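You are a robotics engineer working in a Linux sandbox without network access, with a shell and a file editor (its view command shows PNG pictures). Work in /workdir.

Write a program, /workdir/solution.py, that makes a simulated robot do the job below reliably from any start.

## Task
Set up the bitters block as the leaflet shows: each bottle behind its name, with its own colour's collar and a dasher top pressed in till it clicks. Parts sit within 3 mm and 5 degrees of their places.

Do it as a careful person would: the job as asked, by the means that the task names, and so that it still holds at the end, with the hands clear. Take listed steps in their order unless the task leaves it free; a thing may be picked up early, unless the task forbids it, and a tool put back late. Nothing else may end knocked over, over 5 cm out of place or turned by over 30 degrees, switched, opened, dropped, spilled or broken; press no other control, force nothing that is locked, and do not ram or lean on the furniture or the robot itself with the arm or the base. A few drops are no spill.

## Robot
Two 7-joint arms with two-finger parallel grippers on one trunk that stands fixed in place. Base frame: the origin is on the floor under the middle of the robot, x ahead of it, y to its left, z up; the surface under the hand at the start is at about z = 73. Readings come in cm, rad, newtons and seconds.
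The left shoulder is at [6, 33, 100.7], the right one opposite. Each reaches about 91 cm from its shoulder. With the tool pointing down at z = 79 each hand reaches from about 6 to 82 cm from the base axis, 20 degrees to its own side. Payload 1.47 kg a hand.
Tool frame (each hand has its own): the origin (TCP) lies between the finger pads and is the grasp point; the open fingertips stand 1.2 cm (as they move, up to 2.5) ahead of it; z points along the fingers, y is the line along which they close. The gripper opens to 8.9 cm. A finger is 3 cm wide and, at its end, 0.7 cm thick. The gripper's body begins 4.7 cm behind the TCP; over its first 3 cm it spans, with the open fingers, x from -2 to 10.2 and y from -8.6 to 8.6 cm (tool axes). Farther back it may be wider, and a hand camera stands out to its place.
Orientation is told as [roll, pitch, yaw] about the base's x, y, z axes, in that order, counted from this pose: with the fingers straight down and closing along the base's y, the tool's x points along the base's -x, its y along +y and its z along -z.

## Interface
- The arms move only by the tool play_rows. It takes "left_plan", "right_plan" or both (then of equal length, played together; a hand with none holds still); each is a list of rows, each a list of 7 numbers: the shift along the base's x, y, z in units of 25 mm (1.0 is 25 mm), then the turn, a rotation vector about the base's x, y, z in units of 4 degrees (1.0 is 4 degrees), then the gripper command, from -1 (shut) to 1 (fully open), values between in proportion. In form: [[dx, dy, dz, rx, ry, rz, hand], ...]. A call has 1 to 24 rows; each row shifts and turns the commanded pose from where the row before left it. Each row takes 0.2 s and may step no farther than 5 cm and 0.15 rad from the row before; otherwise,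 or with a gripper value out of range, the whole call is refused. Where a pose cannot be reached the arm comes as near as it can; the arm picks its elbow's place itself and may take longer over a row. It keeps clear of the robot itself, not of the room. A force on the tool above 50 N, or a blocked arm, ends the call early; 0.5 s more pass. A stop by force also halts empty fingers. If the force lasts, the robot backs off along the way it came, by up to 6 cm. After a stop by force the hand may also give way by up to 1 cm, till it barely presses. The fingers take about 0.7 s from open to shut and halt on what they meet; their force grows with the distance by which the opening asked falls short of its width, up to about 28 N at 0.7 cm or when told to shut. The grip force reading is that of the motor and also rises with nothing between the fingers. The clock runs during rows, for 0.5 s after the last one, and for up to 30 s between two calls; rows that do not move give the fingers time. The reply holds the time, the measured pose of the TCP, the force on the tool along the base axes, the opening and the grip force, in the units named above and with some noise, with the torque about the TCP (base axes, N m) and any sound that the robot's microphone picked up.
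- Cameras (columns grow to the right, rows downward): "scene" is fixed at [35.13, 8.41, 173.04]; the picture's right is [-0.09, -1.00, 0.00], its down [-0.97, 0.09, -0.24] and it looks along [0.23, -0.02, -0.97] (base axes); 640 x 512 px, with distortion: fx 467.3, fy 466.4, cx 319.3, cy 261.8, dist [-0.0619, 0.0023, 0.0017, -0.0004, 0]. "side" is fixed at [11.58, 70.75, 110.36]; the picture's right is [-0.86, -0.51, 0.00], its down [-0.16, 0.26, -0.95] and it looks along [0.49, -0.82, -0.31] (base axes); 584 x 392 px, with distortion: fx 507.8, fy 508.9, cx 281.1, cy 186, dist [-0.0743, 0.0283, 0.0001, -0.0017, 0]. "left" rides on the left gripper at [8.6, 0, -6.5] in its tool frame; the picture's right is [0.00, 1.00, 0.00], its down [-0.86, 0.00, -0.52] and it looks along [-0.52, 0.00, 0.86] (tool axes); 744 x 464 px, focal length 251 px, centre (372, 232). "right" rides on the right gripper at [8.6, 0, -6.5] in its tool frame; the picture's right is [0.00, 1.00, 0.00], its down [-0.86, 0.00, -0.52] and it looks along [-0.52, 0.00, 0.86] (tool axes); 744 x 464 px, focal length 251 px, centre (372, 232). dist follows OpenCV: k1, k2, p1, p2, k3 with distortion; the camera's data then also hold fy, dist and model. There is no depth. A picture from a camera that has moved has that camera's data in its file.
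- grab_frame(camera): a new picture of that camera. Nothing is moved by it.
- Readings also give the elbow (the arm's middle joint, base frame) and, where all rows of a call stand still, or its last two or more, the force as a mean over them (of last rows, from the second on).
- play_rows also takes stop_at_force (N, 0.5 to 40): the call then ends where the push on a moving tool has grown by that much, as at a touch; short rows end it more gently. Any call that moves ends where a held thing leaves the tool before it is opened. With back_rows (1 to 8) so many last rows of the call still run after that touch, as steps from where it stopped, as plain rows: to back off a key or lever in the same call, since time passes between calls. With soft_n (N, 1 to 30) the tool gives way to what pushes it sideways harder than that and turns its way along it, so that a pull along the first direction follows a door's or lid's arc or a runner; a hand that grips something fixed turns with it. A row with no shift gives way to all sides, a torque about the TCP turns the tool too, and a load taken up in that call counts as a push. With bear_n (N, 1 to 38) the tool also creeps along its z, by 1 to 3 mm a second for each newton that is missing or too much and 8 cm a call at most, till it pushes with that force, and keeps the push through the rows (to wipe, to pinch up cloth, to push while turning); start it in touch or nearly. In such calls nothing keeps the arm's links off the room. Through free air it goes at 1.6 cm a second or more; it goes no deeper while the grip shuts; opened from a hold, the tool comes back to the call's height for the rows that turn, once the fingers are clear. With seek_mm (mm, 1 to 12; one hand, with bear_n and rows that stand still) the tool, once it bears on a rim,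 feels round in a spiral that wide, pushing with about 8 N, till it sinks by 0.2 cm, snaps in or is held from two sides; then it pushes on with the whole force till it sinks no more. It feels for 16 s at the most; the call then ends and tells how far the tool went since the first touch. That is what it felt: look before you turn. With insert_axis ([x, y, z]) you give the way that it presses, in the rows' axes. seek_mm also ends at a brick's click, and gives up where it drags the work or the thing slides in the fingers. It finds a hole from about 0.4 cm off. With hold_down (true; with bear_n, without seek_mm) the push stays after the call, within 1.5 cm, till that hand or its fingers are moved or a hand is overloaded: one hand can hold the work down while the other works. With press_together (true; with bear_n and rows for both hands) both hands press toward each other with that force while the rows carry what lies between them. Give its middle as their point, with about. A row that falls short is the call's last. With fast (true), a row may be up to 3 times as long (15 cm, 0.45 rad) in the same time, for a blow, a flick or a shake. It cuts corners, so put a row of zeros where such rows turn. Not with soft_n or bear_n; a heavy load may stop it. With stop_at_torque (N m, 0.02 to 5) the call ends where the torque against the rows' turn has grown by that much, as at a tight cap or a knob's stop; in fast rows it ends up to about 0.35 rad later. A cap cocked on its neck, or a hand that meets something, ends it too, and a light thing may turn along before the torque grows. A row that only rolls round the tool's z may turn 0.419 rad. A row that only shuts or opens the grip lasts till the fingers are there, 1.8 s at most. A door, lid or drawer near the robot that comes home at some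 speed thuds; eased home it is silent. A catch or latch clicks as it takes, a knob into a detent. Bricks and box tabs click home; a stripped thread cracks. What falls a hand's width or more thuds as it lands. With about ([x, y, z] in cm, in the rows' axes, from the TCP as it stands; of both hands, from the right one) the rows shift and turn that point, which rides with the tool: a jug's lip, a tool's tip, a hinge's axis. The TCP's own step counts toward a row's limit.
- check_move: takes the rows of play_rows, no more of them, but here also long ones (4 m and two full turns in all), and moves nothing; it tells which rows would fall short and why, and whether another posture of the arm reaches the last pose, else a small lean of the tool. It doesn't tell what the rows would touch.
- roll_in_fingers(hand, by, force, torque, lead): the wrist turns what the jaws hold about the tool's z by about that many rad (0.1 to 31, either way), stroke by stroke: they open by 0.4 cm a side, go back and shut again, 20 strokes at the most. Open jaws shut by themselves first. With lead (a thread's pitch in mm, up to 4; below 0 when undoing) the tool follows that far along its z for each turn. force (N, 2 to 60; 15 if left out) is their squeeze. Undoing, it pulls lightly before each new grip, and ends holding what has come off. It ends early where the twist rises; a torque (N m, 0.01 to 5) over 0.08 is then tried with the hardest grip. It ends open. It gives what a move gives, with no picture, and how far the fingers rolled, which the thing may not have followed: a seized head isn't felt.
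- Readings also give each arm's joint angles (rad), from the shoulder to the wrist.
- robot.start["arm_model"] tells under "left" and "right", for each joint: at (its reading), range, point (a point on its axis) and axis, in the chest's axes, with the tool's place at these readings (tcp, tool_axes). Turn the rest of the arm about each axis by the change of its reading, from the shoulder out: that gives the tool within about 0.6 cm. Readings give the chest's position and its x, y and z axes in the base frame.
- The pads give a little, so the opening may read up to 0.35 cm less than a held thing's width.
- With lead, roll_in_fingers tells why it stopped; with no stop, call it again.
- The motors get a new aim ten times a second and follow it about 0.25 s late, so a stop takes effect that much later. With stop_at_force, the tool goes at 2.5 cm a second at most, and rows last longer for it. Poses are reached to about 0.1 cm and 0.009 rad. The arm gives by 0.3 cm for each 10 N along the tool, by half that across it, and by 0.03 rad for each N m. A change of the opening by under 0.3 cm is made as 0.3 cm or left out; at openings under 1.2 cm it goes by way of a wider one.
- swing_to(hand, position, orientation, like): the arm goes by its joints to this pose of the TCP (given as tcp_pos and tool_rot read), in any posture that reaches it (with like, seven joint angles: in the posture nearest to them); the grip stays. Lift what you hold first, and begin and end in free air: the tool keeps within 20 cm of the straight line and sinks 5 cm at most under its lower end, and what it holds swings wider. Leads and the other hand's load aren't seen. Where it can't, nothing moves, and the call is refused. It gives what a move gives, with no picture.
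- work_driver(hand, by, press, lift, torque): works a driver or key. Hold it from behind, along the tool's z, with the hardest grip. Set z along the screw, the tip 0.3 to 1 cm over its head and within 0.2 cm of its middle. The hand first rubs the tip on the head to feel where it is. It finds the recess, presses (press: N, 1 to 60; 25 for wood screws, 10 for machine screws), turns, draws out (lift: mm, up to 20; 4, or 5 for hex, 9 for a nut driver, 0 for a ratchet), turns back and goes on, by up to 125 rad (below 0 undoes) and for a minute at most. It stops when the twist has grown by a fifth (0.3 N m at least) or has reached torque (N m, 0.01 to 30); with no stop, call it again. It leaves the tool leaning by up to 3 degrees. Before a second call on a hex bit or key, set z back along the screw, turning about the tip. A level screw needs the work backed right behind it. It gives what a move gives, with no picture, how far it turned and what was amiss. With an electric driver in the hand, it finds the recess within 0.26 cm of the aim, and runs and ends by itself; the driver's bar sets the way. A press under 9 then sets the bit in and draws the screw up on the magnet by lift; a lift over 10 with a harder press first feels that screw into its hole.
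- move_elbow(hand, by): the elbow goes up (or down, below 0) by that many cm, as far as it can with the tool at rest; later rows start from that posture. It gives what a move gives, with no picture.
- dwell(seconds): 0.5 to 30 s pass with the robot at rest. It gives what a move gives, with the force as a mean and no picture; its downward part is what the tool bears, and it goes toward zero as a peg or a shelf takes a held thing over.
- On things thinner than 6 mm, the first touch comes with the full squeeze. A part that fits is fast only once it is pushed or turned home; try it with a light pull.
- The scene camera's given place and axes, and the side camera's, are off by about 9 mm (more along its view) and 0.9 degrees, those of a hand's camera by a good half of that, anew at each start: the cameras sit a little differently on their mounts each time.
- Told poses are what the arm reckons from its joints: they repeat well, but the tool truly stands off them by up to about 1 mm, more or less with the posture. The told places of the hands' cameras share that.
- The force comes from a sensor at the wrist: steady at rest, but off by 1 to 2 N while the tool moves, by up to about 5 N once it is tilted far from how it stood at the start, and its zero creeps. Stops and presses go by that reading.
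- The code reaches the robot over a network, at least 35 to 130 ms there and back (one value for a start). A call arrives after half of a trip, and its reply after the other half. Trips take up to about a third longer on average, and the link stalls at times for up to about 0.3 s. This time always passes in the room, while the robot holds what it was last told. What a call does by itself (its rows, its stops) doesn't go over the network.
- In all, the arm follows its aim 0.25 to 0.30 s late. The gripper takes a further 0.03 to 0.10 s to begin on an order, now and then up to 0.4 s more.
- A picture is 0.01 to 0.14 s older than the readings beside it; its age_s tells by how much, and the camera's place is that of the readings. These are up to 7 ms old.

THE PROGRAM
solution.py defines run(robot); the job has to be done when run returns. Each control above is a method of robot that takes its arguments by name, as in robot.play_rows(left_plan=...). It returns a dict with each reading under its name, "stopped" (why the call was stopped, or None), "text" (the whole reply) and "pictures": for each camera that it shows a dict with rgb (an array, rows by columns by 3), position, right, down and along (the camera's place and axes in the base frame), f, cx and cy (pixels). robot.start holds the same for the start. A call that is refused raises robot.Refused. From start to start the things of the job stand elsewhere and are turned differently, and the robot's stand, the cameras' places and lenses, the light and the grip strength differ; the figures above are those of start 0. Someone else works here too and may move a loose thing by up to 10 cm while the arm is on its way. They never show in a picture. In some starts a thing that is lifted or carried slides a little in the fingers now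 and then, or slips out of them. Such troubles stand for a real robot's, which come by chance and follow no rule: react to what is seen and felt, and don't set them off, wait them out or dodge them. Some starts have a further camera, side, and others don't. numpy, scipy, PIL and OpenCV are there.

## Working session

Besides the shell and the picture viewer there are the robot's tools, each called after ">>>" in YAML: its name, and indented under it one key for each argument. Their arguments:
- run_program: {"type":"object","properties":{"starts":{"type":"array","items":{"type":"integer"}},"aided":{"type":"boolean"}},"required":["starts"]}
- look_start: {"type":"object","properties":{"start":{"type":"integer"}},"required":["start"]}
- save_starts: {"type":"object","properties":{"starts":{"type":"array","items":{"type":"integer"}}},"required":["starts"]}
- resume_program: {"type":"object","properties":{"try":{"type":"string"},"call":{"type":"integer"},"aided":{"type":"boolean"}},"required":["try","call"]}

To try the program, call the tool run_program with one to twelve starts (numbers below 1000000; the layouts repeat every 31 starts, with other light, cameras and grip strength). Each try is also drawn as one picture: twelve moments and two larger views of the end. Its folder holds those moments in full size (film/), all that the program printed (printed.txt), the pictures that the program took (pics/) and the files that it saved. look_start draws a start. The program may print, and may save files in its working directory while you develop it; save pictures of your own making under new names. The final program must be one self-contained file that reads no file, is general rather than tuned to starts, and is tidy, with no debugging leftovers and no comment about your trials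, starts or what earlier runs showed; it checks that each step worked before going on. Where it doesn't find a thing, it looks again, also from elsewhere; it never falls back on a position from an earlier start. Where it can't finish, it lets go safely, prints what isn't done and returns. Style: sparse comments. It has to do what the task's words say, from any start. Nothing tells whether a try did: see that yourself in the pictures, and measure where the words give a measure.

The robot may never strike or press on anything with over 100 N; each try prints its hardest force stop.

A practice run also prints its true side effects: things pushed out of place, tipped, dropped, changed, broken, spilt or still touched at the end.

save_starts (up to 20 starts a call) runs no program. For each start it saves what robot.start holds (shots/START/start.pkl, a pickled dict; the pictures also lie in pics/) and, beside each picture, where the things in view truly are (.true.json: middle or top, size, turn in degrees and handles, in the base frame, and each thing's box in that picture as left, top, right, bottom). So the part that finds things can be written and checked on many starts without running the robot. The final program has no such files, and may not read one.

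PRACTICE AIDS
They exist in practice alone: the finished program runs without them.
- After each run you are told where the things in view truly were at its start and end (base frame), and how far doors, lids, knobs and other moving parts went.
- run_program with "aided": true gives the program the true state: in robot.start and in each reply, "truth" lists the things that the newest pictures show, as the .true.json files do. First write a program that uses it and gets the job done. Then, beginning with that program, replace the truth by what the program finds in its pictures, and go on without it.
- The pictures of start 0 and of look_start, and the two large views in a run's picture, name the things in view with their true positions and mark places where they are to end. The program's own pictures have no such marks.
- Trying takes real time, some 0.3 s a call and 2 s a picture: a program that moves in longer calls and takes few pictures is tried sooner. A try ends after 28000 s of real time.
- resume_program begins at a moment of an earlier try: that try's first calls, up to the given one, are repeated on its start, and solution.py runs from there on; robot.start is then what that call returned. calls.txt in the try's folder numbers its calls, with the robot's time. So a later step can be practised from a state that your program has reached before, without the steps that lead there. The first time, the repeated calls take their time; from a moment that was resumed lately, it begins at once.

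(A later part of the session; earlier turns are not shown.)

```bash
cd /workdir; ls; wc -l dev/*.py solution.py; cat dev/build.sh
```

```text
dev
pics
runs
shots
solution.py
start0
tmp
    23 dev/drops.py
    30 dev/kin.py
    79 dev/log.py
   504 dev/p1_vision.py
   242 dev/p2_motion.py
   543 dev/p3_job.py
    46 dev/probe.py
    16 dev/probe2.py
  1289 dev/sol.py
   174 dev/vis0.py
  1368 solution.py
  4314 total
#!/bin/bash
# build.sh [appendix files...]
cd /workdir; cat dev/p1_vision.py dev/p2_motion.py dev/p3_job.py > dev/sol.py; cat dev/sol.py "$@" > solution.py; python -c "import solution"
```

```bash
cd /workdir; cat dev/p1_vision.py
```

```text
"""Set up the bitters block: bottles, then collars, then dasher tops. Lengths are in cm, angles in degrees."""
import copy
from contextlib import suppress
from itertools import cycle, product
from typing import NamedTuple

import cv2
import numpy as np
from scipy.ndimage import gaussian_filter1d, maximum_filter1d
from scipy.optimize import linear_sum_assignment
from scipy.spatial import cKDTree
from scipy.spatial.transform import Rotation

TABLE = 73.0
UP = np.array([0, 0, 1.0])
COLOURS = ('red', 'orange', 'green', 'blue')
BENCH = (24, 92, -56, 56)

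BLOCK_TOP, HOLE_FLOOR = 4.0, 1.4
HOLES = np.array([1.5, .5, -.5, -1.5]) * 7.4
RACK_TOP, RACK_FLOOR = 2.0, 0.6
SOCKETS = np.array([1.5, .5, -.5, -1.5]) * 4.8
LEDGE, MOUTH, CORK, CAP = 8.6, 11.4, 1.4, 2.55
BOTTLE = [(2.05, 0), (2.25, .25), (2.25, 3.3), (2.25, 5.9), (2.15, 6.45), (1.35, 8.35), (1.33, LEDGE), (1.02, LEDGE),
          (1.02, 11.33)]
TOP = [(.56, 0), (.68, .35), (.68, CORK), (1.25, CORK), (1.25, 2.4), (1.1, CAP), (.42, CAP), (.22, 4.2)]

WOOD = np.array([.41, .328, .262], np.float32)
# Chroma seen from the wood's: direction, onset, half width, fall-off beside it, full strength.
HUES = {'red': (-29, .04, .012, 3.2, .12), 'orange': (-12, .05, .018, 3.5, .09), 'green': (131, .04, .025, 2., .1),
        'blue': (199, .11, .03, 2.5, .07), 'cork': (-7, .02, .015, 2., .035)}


class Trouble(Exception):
    """A step did not go as it should."""


class Lost(Trouble):
    """A thing cannot be found or reached."""


# ---------------------------------------------------------------- shapes

def rot(vector):
    return Rotation.from_rotvec(vector).as_matrix()


def turned(yaw, tilt=0):
    return Rotation.from_euler('yz', [tilt, yaw], degrees=True).as_matrix()


def ahead(heading):
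    return np.array([np.cos(np.radians(heading)), np.sin(np.radians(heading)), 0])


def circle(r, z, x=0, y=0, n=40):
    a = np.arange(n) * 2 * np.pi / n
    return np.c_[x + r * np.cos(a), y + r * np.sin(a), np.full(n, z)]


def rect(x0, x1, y0, y1, z, n=10):
    c = np.array([[x0, y0, z], [x1, y0, z], [x1, y1, z], [x0, y1, z], [x0, y0, z]], float)
    return np.vstack([np.linspace(a, b, n, endpoint=False) for a, b in zip(c, c[1:])])


def lathe(profile):
    return np.array([circle(r, z) for r, z in profile])


def finger_tip(opening):
    """How far the fingertips stand ahead of the TCP."""
    return np.sqrt(30.25 - (opening / 2 - .9) ** 2) - 3.0


class Part:
    """A stack of convex rings whose outline shows in a picture, and what sets it off there."""

    def __init__(self, rings, look, bore=None, keep=None):
        self.rings, self.look, self.bore, self.keep = np.array(rings), look, bore, keep
        steps = [np.linspace(a, b, 8) for a, b in zip(self.rings, self.rings[1:])] or [self.rings]
        self.skin = np.vstack(steps + ([] if bore is None else [bore])).reshape(-1, 3)


class Thing:
    """solids: (half x, half y, radius, bottom, top). probes: (points, look, weight). lying: (tilt, height).
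    lookalike: how much of its outline an empty seat may seem to show."""
    parts, solids, probes = (), (), ()

    def __init__(self, colour=None):
        self.colour, self.pos, self.R = colour, np.zeros(3), np.eye(3)
        self.found, self.base = False, None

    def __str__(self):
        return ' '.join(filter(None, (self.colour, type(self).__name__.lower())))

    def world(self, points):
        return np.asarray(points, float) @ self.R.T + self.pos

    def at(self, pos, R):
        other = copy.copy(self)
        other.pos, other.R = np.array(pos, float), R
        return other

    @property
    def tilt(self):
        return np.degrees(np.arccos(np.clip(self.R[2, 2], -1, 1)))

    @property
    def lies(self):
        return self.tilt > 15

    @property
    def azimuth(self):
        return np.degrees(np.arctan2(self.R[1, 2], self.R[0, 2]))

    def moved_from(self, other):
        axis = [(0, 0, 0), (0, 0, 4)]
        return np.linalg.norm(self.world(axis) - other.world(axis), axis=1).max() > 1

    def distance(self, points):
        p = (points - self.pos) @ self.R
        out = []
        for hx, hy, r, z0, z1 in self.solids:
            side = np.linalg.norm(np.maximum(np.abs(p[..., :2]) - (hx, hy), 0), axis=-1) - r
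            end = np.maximum(z0 - p[..., 2], p[..., 2] - z1)
            out.append(np.hypot(np.maximum(side, 0), np.maximum(end, 0)) + np.minimum(np.maximum(side, end), 0))
        return np.min(out, 0)

    def corners(self, solids=None):
        """Points round the ends of its solids."""
        return self.world(np.vstack([circle(r, z, n=16) if r else rect(-hx, hx, -hy, hy, z, 1)
                                     for hx, hy, r, *ends in solids or self.solids for z in ends]))


class Block(Thing):
    solids = [(4.2, 15.5, 0, 0, BLOCK_TOP)]
    probes = [(np.array([(-3.3, y + d, BLOCK_TOP) for y in HOLES for d in (-1.3, 0, 1.3)]), 'colour', 1),
              (np.array([(-3.3, y, BLOCK_TOP) for y in np.arange(-2, 3) * 7.4]), 'colour', -1)]

    def __init__(self):
        super().__init__()
        self.name_holes(['colour'] * 4)

    def name_holes(self, colours):
        self.holes = dict(zip(colours, HOLES))
        self.parts = [Part([rect(-3.9, -2.72, y - 2, y + 2, BLOCK_TOP)], c) for c, y in zip(colours, HOLES)]
        self.parts += [Part([circle(2.42, BLOCK_TOP, 0, y)], 'dark') for y in HOLES]


class Rack(Thing):
    solids = [(2, 9.5, 0, 0, RACK_TOP)]
    parts = [Part([rect(-2, 2, -9.5, 9.5, RACK_TOP, 30)], 'light')]
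    probes = [(np.array([(x, y, RACK_TOP) for y in (0, 4.8, -4.8, 9, -9) for x in (0, -1.4, 1.4)]), 'white', 1),
              (rect(-3.4, 3.4, -10.8, 10.8, RACK_TOP, 4), 'white', -1)]


class Leaflet(Thing):
    """The room taken by the leaflet, which leans back behind the block."""
    solids = [(15, 21, 0, -20, 30)]

    def stand_behind(self, block):
        self.R = turned(0, 27)
        self.pos = block.pos + (13, 0, 0) + self.R @ (15, 0, 0)


class Hold(NamedTuple):
    """A way to grip a thing: its width there, the opening to come with, and how far up its axis the fingers end."""
    width: float
    opening: float
    lowest: float


class Bottle(Thing):
    solids = [(0, 0, 2.25, 0, 7), (0, 0, 1.7, 7, LEDGE), (0, 0, 1.03, LEDGE, MOUTH)]
    holds, middle = [Hold(2.04, 4.2, 9), Hold(4.5, 5.8, 2.5)], 10.2
    lying, lookalike = [(90, 2.25), (78, 2.2), (62, 2)], .33
    upper = [Part(lathe(BOTTLE[2:]), 'any', keep=lambda p: p[:, 2] > 3.6), Part([circle(.75, MOUTH)], 'dark'),
             Part([circle(*BOTTLE[-1])], 'any')]

    def __init__(self, colour):
        super().__init__(colour)
        self.whole = [Part(lathe(BOTTLE), colour)]
        body = [circle(r, z, n=6) for r, z in ((0, 6.5), (1.6, 1.5), (1.7, 5.6), (.8, 8), (.5, 9.5), (.5, 10.8))]
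        self.probes = [(np.vstack(body), colour, 1), (np.vstack([circle(3.4, z, n=8) for z in (1, 5.5, 10)]), colour, -.6)]

    @property
    def parts(self):
        return self.upper if self.base else self.whole


class Collar(Thing):
    solids = [(0, 0, 1.56, 0, 1.3)]
    holds, middle = [Hold(3.08, 4.5, .2)], .65
    lying, lookalike = [(90, 1.55), (50, 1.2), (22, .6)], .5
    upper = [Part([circle(1.53, 1.3)], 'any'), Part([circle(1.14, 1.3)], 'any')]

    def __init__(self, colour):
        super().__init__(colour)
        self.whole = [Part(lathe([(1.55, 0), (1.55, 1.3)]), colour, lathe([(1.14, 0), (1.14, 1.3)]))]
        self.probes = [(circle(1.35, .9, n=12), colour, 1), (circle(2.3, .65, n=12), colour, -.8),
                       (circle(.2, .65, n=3), colour, -.3)]

    @property
    def parts(self):
        return self.upper if self.base else self.whole


class Top(Thing):
    solids = [(0, 0, .68, 0, CORK), (0, 0, 1.25, CORK, CAP), (0, 0, .4, CAP, 4.2)]
    holds, middle = [Hold(2.48, 3.7, CORK + .12), Hold(.7, 2, CAP + .25)], 1.9
    lying, lookalike = [(67, .51), (90, 1.25), (122, 2.41)], .48
    crown = [Part(lathe(TOP[3:6]), 'any'), Part([circle(1.1, CAP)], 'any'), Part(lathe(TOP[6:]), 'any')]
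    whole = [Part(lathe(TOP[3:6]), 'any'), Part(lathe(TOP[:3]), 'cork', keep=lambda p: p[:, 2] < 1.1),
             Part(lathe(TOP[6:]), 'steel', keep=lambda p: p[:, 2] > 2.8)]
    probes = [(np.vstack([circle(.25, z, n=3) for z in (.3, .7)]), 'cork', 1),
              (np.array([(0, 0, z) for z in (1.8, 2.2, 3, 3.3, 3.6, 3.9)]), 'steel', 1),
              (np.vstack([circle(2, z, n=6) for z in (-.3, 2, 4.4)]), 'cork', -.7),
              (np.vstack([circle(2.2, z, n=6) for z in (2, 4.4)]), 'steel', -.7)]

    @property
    def parts(self):
        return self.whole if self.lies else self.crown


class Fingers(Thing):
    def __init__(self, view):
        super().__init__()
        tip, y = finger_tip(view.opening), view.opening / 2
        self.pos, self.R = view.tool_pos + view.tool_R @ (.07, .03, -.15), view.tool_R

        def straight_edges(p):
            return (p[:, 2] > tip - 1.9) & ((p[:, 2] < tip - .35) | (np.abs(p[:, 0]) < 1.1))
        self.parts = [Part([rect(-1.5, 1.5, s * y, s * (y + .66), z) for z in (tip, tip - 2.3)], 'finger',
                           keep=straight_edges) for s in (1, -1)]


# ---------------------------------------------------------------- pictures

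def strength(rgb, look):
    """About 0 on the bench, 1 or more on what has that look."""
    total = rgb.sum(-1)
    if look == 'colour':
        return np.max([strength(rgb, c) for c in COLOURS], 0)
    if look == 'light':
        return total / 250
    if look == 'dark':
        return -total / 120
    if look == 'finger':
        return -rgb[..., 0] / 50
    if look == 'steel':
        return (rgb[..., 2] - .72 * rgb[..., 0]) / 14
    if look == 'white':
        return np.minimum((rgb[..., 2] - .68 * rgb[..., 0]) / 12, (rgb.min(-1) - 80) / 30)
    r, g = ((rgb[..., k] - WOOD[k] * total) / (total + 15) for k in (0, 1))
    angle, onset, half, fall, full = HUES[look]
    c, s = np.cos(np.radians(angle)), np.sin(np.radians(angle))
    return np.maximum(r * c + g * s - onset - fall * np.maximum(np.abs(g * c - r * s) - half, 0), -onset) / full


class View:
    """A picture of a hand's camera. mount is the camera's offset from its told place, shared by its views."""
    PLACE = np.array([8.62, 0, -6.53])
    AXES = turned(0, -31.15) @ turned(90)

    def __init__(self, picture, mount, opening, gain=None):
        self.told_pos = np.array(picture['position'], float)
        self.told_R = np.c_[picture['right'], picture['down'], picture['along']]
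        self.tool_R = self.told_R @ self.AXES.T
        self.tool_pos = self.told_pos - self.tool_R @ self.PLACE
        self.f, self.centre = picture['f'], np.array([picture['cx'], picture['cy']])
        self.mount, self.opening, self.maps = mount, opening, {}
        self.img = picture['rgb'].astype(np.float32)
        self.size = np.array(self.img.shape[1::-1])
        self.place_camera()
        self.shade([])
        self.gain = self.white_balance() if gain is None else gain
        self.img *= self.gain

    def place_camera(self, shift=0):
        self.pos = self.told_pos + self.told_R @ self.mount[:3] + shift
        self.R = self.told_R @ rot(self.mount[3:])

    def white_balance(self):
        wood = np.array([(x, y, TABLE) for x in range(34, 62) for y in range(-22, 26)], float)
        pixel, seen = self.pixels(wood)
        rgb = self.img[pixel][seen] + 1
        gain = WOOD / np.median(rgb / rgb.sum(1, keepdims=True), 0)
        return (gain * 300 / np.median((rgb * gain).sum(1))).astype(np.float32)

    def project(self, points):
        p = (points - self.pos) @ self.R
        return p[..., :2] / np.maximum(p[..., 2:], .5) * self.f + self.centre, p[..., 2]

    def pixels(self, points, owner=None):
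        """Where the points show, and whether nothing known hides them."""
        uv, depth = self.project(points)
        inside = ((uv > 4) & (uv < self.size - 5)).all(-1)
        uv = np.clip(np.round(uv), 0, self.size - 1).astype(int)
        pixel = uv[..., 1], uv[..., 0]
        return pixel, inside & ((self.depth[pixel] > depth - .5) | (self.owner[pixel] == self.numbers.get(owner, -1)))

    def shade(self, things):
        """Note what the fingers and the given things hide."""
        tip, y = finger_tip(self.opening), self.opening / 2
        self.numbers = {t: n + 2 for n, t in enumerate(things)} | {'fingers': 1}
        hulls = []
        for s in (1, -1):
            for box in ([rect(-1.55, 1.55, s * y, s * (y + .75), tip), rect(-1.6, 1.6, s * y, s * (y + 1.8), tip - 4)],
                        [rect(-2, 2, s * y, s * (y + 3.8), tip - 4.2), rect(-2, 2, s, s * 9, -6)]):
                hulls.append((0., 1, self.project(np.vstack(box) @ self.tool_R.T + self.tool_pos)[0]))
        for thing in things:
            for solid in thing.solids:
                uv, depth = self.project(thing.corners([solid]))
                if depth.min() > 1:
                    hulls.append((depth.mean() if solid[2] else depth.max(), self.numbers[thing], uv))
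        self.depth = np.full(self.img.shape[:2], 1e3, np.float32)
        self.owner = np.zeros(self.img.shape[:2], np.uint8)
        for depth, number, uv in sorted(hulls, key=lambda h: -h[0]):
            hull = cv2.convexHull(np.int32(np.round(uv)))
            for canvas, value in ((self.depth, float(depth)), (self.owner, number)):
                cv2.fillConvexPoly(canvas, hull, value)
                cv2.polylines(canvas, [hull], True, value, 3)

    def map(self, look):
        if look not in self.maps:
            self.maps[look] = np.clip(strength(cv2.GaussianBlur(self.img, (0, 0), .8), look), 0, 1).astype(np.float16)
        return self.maps[look]

    def sample(self, uv):
        uv = uv.astype(np.float32)
        return cv2.remap(self.img, uv[..., 0], uv[..., 1], cv2.INTER_LINEAR, borderMode=cv2.BORDER_REPLICATE)

    def outline(self, thing, part, owner, fine=4):
        """The part's visible outline: pixels, outward normals and the points in space."""
        uv, depth = self.project(thing.world(part.rings))
        low, high = np.maximum(uv.min((0, 1)) - 2, -5), np.minimum(uv.max((0, 1)) + 2, self.size + 5)
        if depth.min() < 2 or (high - low).min() < 4:
            return None
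        mask = np.zeros(np.int32((high - low) * fine)[::-1], np.uint8)

        def fill(points, value):
            corners = np.int32(np.round((points.reshape(-1, 2) - low) * fine * 16))
            cv2.fillConvexPoly(mask, cv2.convexHull(corners), value, shift=4)
        for k in range(max(len(uv) - 1, 1)):
            fill(uv[k:k + 2], 1)
        if part.bore is not None:
            ends = [cv2.convexHull(np.float32(p)) for p in self.project(thing.world(part.bore))[0]]
            area, through = cv2.intersectConvexConvex(*ends)
            if area > 20:
                fill(through, 0)
        found = [np.zeros((0, 4))]
        for c in cv2.findContours(mask, cv2.RETR_LIST, cv2.CHAIN_APPROX_NONE)[0]:
            c = gaussian_filter1d(c[:, 0].astype(float), 2, axis=0, mode='wrap')
            along = np.roll(c, -5, 0) - np.roll(c, 5, 0)
            length = np.linalg.norm(along, axis=1)
            k = np.arange(0, len(c), max(6, len(c) // 120))
            k = k[length[k] > 9.3]
            found.append(np.c_[c[k] / fine + low, along[k, ::-1] * (-1, 1) / length[k, None]])
        uv, normal = np.hsplit(np.vstack(found), 2)
        skin, depth = self.project(thing.world(part.skin))
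        near = cKDTree(skin).query(uv)[1]
        points = np.c_[(uv - self.centre) / self.f, np.ones(len(uv))] * depth[near, None] @ self.R.T + self.pos
        ok = self.pixels(points, owner)[1]
        if part.keep:
            ok &= part.keep(part.skin[near])
        return (uv[ok], normal[ok], points[ok]) if ok.sum() >= 3 else None

    def edges(self, uv, normal, look, reach):
        """How far out along each normal the edge lies, and how clear it is (0 to 1)."""
        t = np.arange(-reach - 3, reach + 3.01, .5)
        beside = normal[:, ::-1] * (1, -1)
        profile = sum(self.sample((uv + s * beside)[:, None] + t[:, None] * normal[:, None]) for s in (-.8, 0, .8)) / 3
        slope = gaussian_filter1d(profile, 1.4, axis=1, order=1, mode='nearest')
        if look == 'any':
            step = 9 * np.linalg.norm(slope, axis=2) / (profile.mean(2) + 30)
        else:
            step = -6 * gaussian_filter1d(np.minimum(strength(profile, look), 4), 1.8, axis=1, order=1, mode='nearest')
        peaks = step[:, 6:-6] * (step[:, 6:-6] >= np.maximum(step[:, 5:-7], step[:, 7:-5]))
        best = np.argmax(peaks * np.exp(-.5 * (t[6:-6] / reach) ** 2), 1)
        row = np.arange(len(uv))
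        window = best[:, None] + np.arange(3, 10)
        jump = profile[row, best + 9] - profile[row, best + 3]
        weight = np.maximum(np.einsum('nwc,nc->nw', slope[row[:, None], window], jump), 0) ** 2 + 1e-6
        return (weight * t[window]).sum(1) / weight.sum(1), np.clip((peaks[row, best] - .12) / .3, 0, 1)


def equations(view, thing, owner, reach):
    """Edge offsets, their clearness, and their derivatives by the thing's pose and by the camera's mount."""
    out = [np.zeros((0, 14))]
    for part in thing.parts:
        outline = view.outline(thing, part, owner)
        if outline:
            uv, normal, points = outline
            p = (points - view.pos) @ view.R
            g = np.c_[normal, -(normal * p[:, :2]).sum(1) / p[:, 2]] * (view.f / p[:, 2:])
            gw = g @ view.R.T
            offset, clear = view.edges(uv, normal, part.look, reach)
            out.append(np.c_[offset, clear, gw, np.cross(points - thing.pos, gw), -g, -np.cross(p, g)])
    out = np.vstack(out)
    return out[:, 0], out[:, 1], out[:, 2:8], out[:, 8:]


def robust_step(J, offset, clear, sigma, so_far, reach):
    step = np.zeros(len(sigma))
    for scale in (reach, reach / 2, reach / 3, max(reach / 4, .5)):
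        w = .5 * clear / (1 + ((offset - J @ step) / scale) ** 2)
        step = np.linalg.solve(J.T @ (J * w[:, None]) + np.diag(sigma ** -2), J.T @ (w * offset) - so_far / sigma ** 2)
    return step


ON_TABLE = (2, 2, 0, 0, 0, 0)
TURNING = (2, 2, 0, 0, 0, .3)
SEATED = (.08, .08, 0, 0, 0, 0)
LOOSE = (2, 2, .6, .12, .12, .3)


def fit(views, thing, sigma, owner=None, axes=np.eye(3), reaches=(6, 4, 2.5, 2)):
    """Lay the thing's outline on the edges in the views. sigma: its freedom along and about the axes (cm, rad).

    Returns the moved copy and the share of its outline that lies on an edge."""
    sigma = np.array(sigma, float)
    basis, sigma = np.kron(np.eye(2), axes)[:, sigma > 0], sigma[sigma > 0]
    total, owner = np.zeros(len(sigma)), owner or thing
    for reach in reaches:
        offset, clear, J = (np.concatenate(a) for a in zip(*(equations(v, thing, owner, reach)[:3] for v in views)))
        if len(offset) < 12:
            return thing, 0.
        step = robust_step(J @ basis, offset, clear, sigma, total, reach)
        total += step
        move = basis @ step
        thing = thing.at(thing.pos + move[:3], rot(move[3:]) @ thing.R)
    return thing, float(np.mean(clear * (np.abs(offset - J @ move) < 1)))


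def calibrate(views, things, reaches):
    """Find how the camera sits on its mount, from its own fingers and from things seen in several views.

    Returns the share of their outlines that lies on an edge."""
    first = 6 + 3 * len(views)
    sigma = np.r_[np.repeat([.6, .01], 3), np.full(first - 6, .04), np.tile([2, 2, .1, 1e-4, 1e-4, .2], len(things))]
    mount, total = views[0].mount, np.zeros(len(sigma))
    total[:6] = mount
    for reach in reaches:
        rows = []
        for j, view in enumerate(views):
            view.place_camera(total[6 + 3 * j:9 + 3 * j])
            for i, thing in enumerate([*things, Fingers(view)]):
                offset, clear, by_pose, by_mount = equations(view, thing, thing if thing.solids else 'fingers', reach)
                J = np.zeros((len(offset), len(sigma)))
                J[:, :6] = by_mount
                if thing.solids:
                    J[:, 6 + 3 * j:9 + 3 * j] = -by_pose[:, :3]
                    J[:, first + 6 * i:first + 6 * i + 6] = by_pose
                rows.append((J, offset, clear * (.3 if things and not thing.solids else 1)))
        J, offset, clear = (np.concatenate(a) for a in zip(*rows))
        step = robust_step(J, offset, clear, sigma, total, reach)
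        total += step
        mount[:] = total[:6]
        for thing, move in zip(things, step[first:].reshape(-1, 6)):
            thing.pos, thing.R = thing.pos + move[:3], rot(move[3:]) @ thing.R
    for j, view in enumerate(views):
        view.place_camera(total[6 + 3 * j:9 + 3 * j])
    return np.mean(clear * (np.abs(offset - J @ step) < 1))


def calibrate_roughly(views):
    """From the fingers alone, whose edges are alike enough to need many beginnings."""
    mount, trials = views[0].mount, []
    for start in product((-.7, 0, .7), repeat=3):
        mount[:] = *start, 0, 0, 0
        trials.append((calibrate(views[1:3], [], (14, 10, 6, 3, 2)), tuple(mount)))
    mount[:] = max(trials)[1]
    calibrate(views, [], (3, 2))


def candidates(views, thing, tilt, height, turns, area, count, owner, free=None, step=.4):
    """Likely poses of the thing with that tilt and its origin at that height, from the colours at its probes."""
    def shown(points, look, least):
        total, number = np.zeros(len(points)), np.zeros(len(points))
        for view in views:
            pixel, seen = view.pixels(points, owner)
            total += (view.map(look)[pixel] * seen).sum(1)
            number += seen.sum(1)
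        return total / np.maximum(number, least * points.shape[1])

    points, look, _ = thing.probes[0]
    x, y = np.meshgrid(np.arange(area[0], area[1], step), np.arange(area[2], area[3], step))
    spots = np.c_[x.ravel(), y.ravel(), np.full(x.size, height + turned(0, tilt)[2] @ points[0])]
    spots, hits = spots[shown(spots[:, None], look, 1) > .2], []
    for R in (turned(a, tilt) for a in turns):
        pos, score = spots - R @ points[0], np.ones(len(spots))
        for probes, look, weight in thing.probes:
            if weight > 0:
                score = np.minimum(score, shown(pos[:, None] + probes @ R.T, look, .8 * min(len(views), 2)))
            else:
                score += weight * shown(pos[:, None] + probes @ R.T, look, .7)
            pos, score = pos[score > .22], score[score > .22]
        score *= free(pos, R) if free and len(pos) else 1
        hits += [(score[k], thing.at(pos[k], R)) for k in np.argsort(-score)[:60] if score[k] > 0]
    best = []
    for _, hit in sorted(hits, key=lambda h: -h[0]):
        if len(best) < count and all(np.linalg.norm(hit.pos - b.pos) > 1.2 for b in best):
            best.append(hit)
    return best
```

```bash
cd /workdir; cat dev/p2_motion.py
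```

```text
# ---------------------------------------------------------------- arms

class Pose(NamedTuple):
    """The fingers point down and, by lean, toward heading. The camera is on the heading's side."""
    pos: np.ndarray
    heading: float
    lean: float

    @property
    def R(self):
        return turned(self.heading, -self.lean) @ np.diag([1., -1, -1])

    def moved(self, by):
        return self._replace(pos=self.pos + by)

    def level(self, z):
        return self._replace(pos=np.r_[self.pos[:2], z])

    def toward(self, other, share):
        return Pose(*(a + (b - a) * share for a, b in zip(self, other)))

    def span(self, other, length, angle):
        """How many steps of that length and angle lie between the two."""
        turn = np.hypot(other.heading - self.heading, other.lean - self.lean)
        return max(np.linalg.norm(other.pos - self.pos) / length, turn / angle)


def unit(v):
    return v / (np.linalg.norm(v) + 1e-9)


def cheapest(options):
    return min(options, key=lambda option: option[0])


def angle(a, b, axis):
    """From a to b about the axis, in rad."""
    return np.arctan2(np.cross(a, b) @ axis, a @ b)


def hand_spheres(opening):
    """Spheres (x, y, z, radius) that cover the hand; the first twelve are the fingers' ends."""
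    tip, y = finger_tip(opening), opening / 2
    ends = [(x, s * (y + .35), tip - back, .5) for s in (1, -1) for x in (-1.15, 0, 1.15) for back in (.4, 1.5)]
    rest = [(x, s * (y + out), tip - back, r) for s in (1, -1) for x in (-.8, .8)
            for out, back, r in ((.7, 3, 1), (1.5, 4.5, 1.3), (2.4, 6, 1.7), (2.2, 8.5, 2))]
    body = [(0, -2.5, -7, 2.8), (0, 2.5, -7, 2.8), (0, -1.5, -11, 4.4), (0, 1.5, -11, 4.4), (0, 0, -16, 5),
            (0, 0, -21, 5.5), (0, 0, -25, 6), (8.8, 0, -7, 3), (6, 0, -10, 2)]
    return np.array(ends + rest + body)


def grasp(thing, hold, heading, slant):
    """The pose for a grip in which the fingers stand at that slant to the thing's axis."""
    if thing.lies:
        heading += (thing.azimuth - heading + 90) % 180 - 90
    tilt = np.degrees(np.arctan2(thing.R[:, 2] @ ahead(heading), thing.R[2, 2]))
    across, _, axis = turned(heading, tilt).T
    side, tip = np.sign(slant), finger_tip(hold.width)
    behind = side * np.interp(abs(slant), (0, 22, 35, 55, 90), (1.5, .45, .3, -.2, -1))
    pose = Pose(thing.pos + hold.lowest * axis - behind * across, heading, slant - tilt)
    pose = pose.moved(-pose.R @ (-1.5 * side, 0, tip))
    lowest = (pose.pos + [(x, 0, tip) for x in (-1.5, 1.5)] @ pose.R.T)[:, 2].min()
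    return pose.moved(UP * max(TABLE + .2 - lowest, 0))


class Hand:
    def __init__(self, job, name):
        self.job, self.robot, self.name = job, job.robot, name
        self.side = 1 if name == 'left' else -1
        self.shoulder = np.add(job.robot.start['arm_model'][name]['point'][0], job.robot.start['chest position'])
        self.heading, self.lean, self.opening = -180. * self.side, 0., 8.9
        self.mount, self.gain = np.zeros(6), None
        self.home, self.parked = Pose(np.array([48, 42 * self.side, 102.]), 0, 12), False
        self.held = self.plan = self.in_hand = None
        self.clicked = False

    def reading(self, key):
        return self.job.readings[f'{self.name}_{key}']

    @property
    def pos(self):
        return np.array(self.reading('tcp_pos'))

    @property
    def R(self):
        return Rotation.from_euler('xyz', self.reading('tool_rot')).as_matrix() @ np.diag([-1., 1, -1])

    @property
    def pose(self):
        return Pose(self.pos, self.heading, self.lean)

    @property
    def force(self):
        return np.array(self.reading('contact_force'))

    def bearing(self, pos):
        return np.degrees(np.arctan2(*(pos - self.shoulder)[1::-1]))

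    def posture(self, pose):
        """The arm with its elbow straight up: a cost that grows near its stretch, its stops and a straight wrist,
        its joint angles, and spheres that cover the forearm."""
        x, _, z = pose.R.T
        offset = unit(ahead(self.bearing(pose.pos)) - z * (z @ ahead(self.bearing(pose.pos))))
        for _ in range(8):
            wrist = pose.pos - 24.7 * z - 7.6 * offset
            reach, line = np.linalg.norm(wrist - self.shoulder), unit(wrist - self.shoulder)
            above = unit(UP - line * line[2])
            rise = np.arccos(np.clip((reach ** 2 + 29.8 ** 2 - 35.1 ** 2) / (2 * reach * 29.8), -1, 1))
            upper = np.cos(rise) * line + np.sin(rise) * above
            elbow, hinge = self.shoulder + 29.8 * upper, np.cross(line, above)
            forearm = rot(-.222 * hinge) @ unit(wrist - elbow)
            offset = unit(offset + unit(forearm - z * (z @ forearm)))
        upper, wrist_hinge = rot(.176 * hinge) @ upper, unit(np.cross(z, forearm))
        bend, roll, twist = angle(z, forearm, wrist_hinge), angle(wrist_hinge, hinge, forearm), angle(x, offset, z)
        joints = [-self.side * np.radians(self.bearing(wrist)), angle(upper, UP, hinge), 0, angle(forearm, upper, hinge) % (2 * np.pi),
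                  self.side * roll, bend, self.side * twist]
        if not 22 < reach < 64.4 or bend < .15 or abs(roll) > 2 or abs(twist) > 2.9:
            return np.inf, joints, None
        cost = (max(reach - 59, 0) / 3) ** 2 + (max(.55 - bend, 0) / .2) ** 2 + (max(abs(roll) - .9, 0) / .5) ** 2 \
            + (max(abs(twist) - 1.5, 0) / .8) ** 2
        return cost, joints, np.c_[np.linspace(wrist, elbow, 5), np.full(5, 6.5)]

    def rows(self, poses):
        rows, pos, R = [], self.pos, self.R
        for pose in poses:
            turn = Rotation.from_matrix(pose.R @ R.T).as_rotvec(degrees=True)
            rows.append([*((pose.pos - pos) / 2.5), *(turn / 4), self.opening / 4.45 - 1])
            pos, R = pose.pos, pose.R
        return rows

    def play(self, rows, **options):
        """Tells why the arm stopped early, if it did."""
        for k in range(0, len(rows), 24):
            try:
                reply = self.robot.play_rows(**{f'{self.name}_plan': np.array(rows[k:k + 24]).tolist()}, **options)
            except self.robot.Refused as refusal:
                raise Trouble(f'the {self.name} arm refused a move: {refusal}')
            self.note(reply)
            if reply['stopped'] or 'out of reach' in reply['text']:
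                return reply['stopped'] or 'out of reach'

    def note(self, reply):
        self.job.readings = reply
        self.clicked |= any(word in str(reply.get('heard')) for word in ('snap', 'click'))
        x, y, _ = self.R.T
        self.heading += (np.degrees(np.arctan2(y[0], -y[1])) - self.heading + 180) % 360 - 180
        self.lean = np.degrees(np.arctan2(x[2], x @ ahead(self.heading)))
        if self.held:
            self.held.pos, self.held.R = self.pos + self.R @ self.in_hand.pos, self.R @ self.in_hand.R

    def move(self, *way):
        """Through free air, easing in and out, and slower with a load."""
        way = [self.pose, *way]
        spans = np.cumsum([0] + [a.span(b, 1.6 if self.held else 3.1, 5.3) + 1e-6 for a, b in zip(way, way[1:])])
        share = np.linspace(0, 1, int(spans[-1] + 2.8))[1:]
        columns = np.transpose([(*p.pos, p.heading, p.lean) for p in way])
        table = np.transpose([np.interp(share ** 2 * (3 - 2 * share) * spans[-1], spans, c) for c in columns])
        for k in range(0, len(table), 24):
            stopped = self.play(self.rows([Pose(row[:3], *row[3:]) for row in table[k:k + 24]]))
            if self.held:
                self.check_hold()
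            if stopped:
                raise Trouble(f'the {self.name} arm did not get where it should ({stopped})')

    def ways(self, goal, vias, count):
        """Ways to the goal over one of the points, some with a change of lean that spares the wrist, and their costs."""
        for via, lean in product(vias, (0, -20, -10, 10)):
            before, after = (np.linalg.norm((via - pos)[:2]) + 1 for pos in (self.pos, goal.pos))
            middle = self.pose.toward(goal, before / (before + after))
            middle = Pose(np.r_[via[:2], middle.pos[2]], middle.heading, middle.lean + lean)
            way = [a.toward(b, s) for a, b in ((self.pose, middle), (middle, goal)) for s in np.linspace(0, 1, count)]
            yield 12 * np.mean([min(self.posture(p)[0], 50) for p in way]) + 4 * bool(lean) + (before + after) / 8, way

    def travel(self, goal):
        self.move(*cheapest(self.ways(goal, [(self.pos + goal.pos) / 2], 7))[1])
        self.mend_posture(goal)

    def mend_posture(self, pose):
        """Straight moves let the elbow wander, till the shoulder meets its stop."""
        cost, joints, _ = self.posture(pose)
        if cost < np.inf and np.abs(np.subtract(joints, self.reading('joint angles'))).max() > .45:
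            turn = Rotation.from_matrix(pose.R @ np.diag([-1, 1, -1])).as_euler('xyz')
            with suppress(self.robot.Refused):
                self.note(self.robot.swing_to(hand=self.name, position=pose.pos.tolist(), orientation=turn.tolist(),
                                              like=[float(q) for q in joints]))

    def park(self):
        if not self.parked:
            self.travel(self.home)
            self.parked = True

    def shift(self, by, step=1., **options):
        """Shift the commanded pose; tells whether the move was stopped."""
        n = int(np.linalg.norm(by) / step) + 1
        return bool(self.play([[*(by / n / 2.5), 0, 0, 0, self.opening / 4.45 - 1]] * n, **options))

    def align(self, goal, point=np.zeros(3)):
        """Bring a point of the tool frame right over the goal."""
        for _ in range(3):
            error = (goal - self.pos - self.R @ point) * (1, 1, 0)
            if np.linalg.norm(error) < .06:
                return
            self.shift(.9 * error)

    def bear(self, force, axis=-UP, **options):
        self.play([[0] * 6 + [self.opening / 4.45 - 1]] * 8, bear_n=force, insert_axis=axis.tolist(), **options)

    def grip(self, opening):
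        self.opening = opening
        self.shift(np.zeros(3))

    def take(self, thing):
        self.held, self.in_hand = thing, thing.at((thing.pos - self.pos) @ self.R, self.R.T @ thing.R)

    def holds(self):
        return self.held is not None and abs(self.reading('width') - self.plan.hold.width) < .45

    def check_hold(self):
        if not self.holds():
            raise Trouble(f'the {self.held} is not in the fingers')

    @property
    def slant(self):
        axis = self.in_hand.R[:, 2]
        return np.degrees(np.arctan2(axis[0], -axis[2]))

    def carrying(self, pos, tilt, heading):
        """The pose that has the held thing at pos, with that tilt."""
        pose = Pose(pos, heading, self.slant - np.sign(self.slant) * tilt)
        return pose.moved(-pose.R @ self.in_hand.pos)

    def view(self, picture):
        view = View(picture, self.mount, self.reading('width'), self.gain)
        self.gain = view.gain
        return view

    def look(self):
        view = self.view(self.robot.grab_frame(camera=self.name)['pictures'][self.name])
        view.shade(self.job.known())
        return view
```

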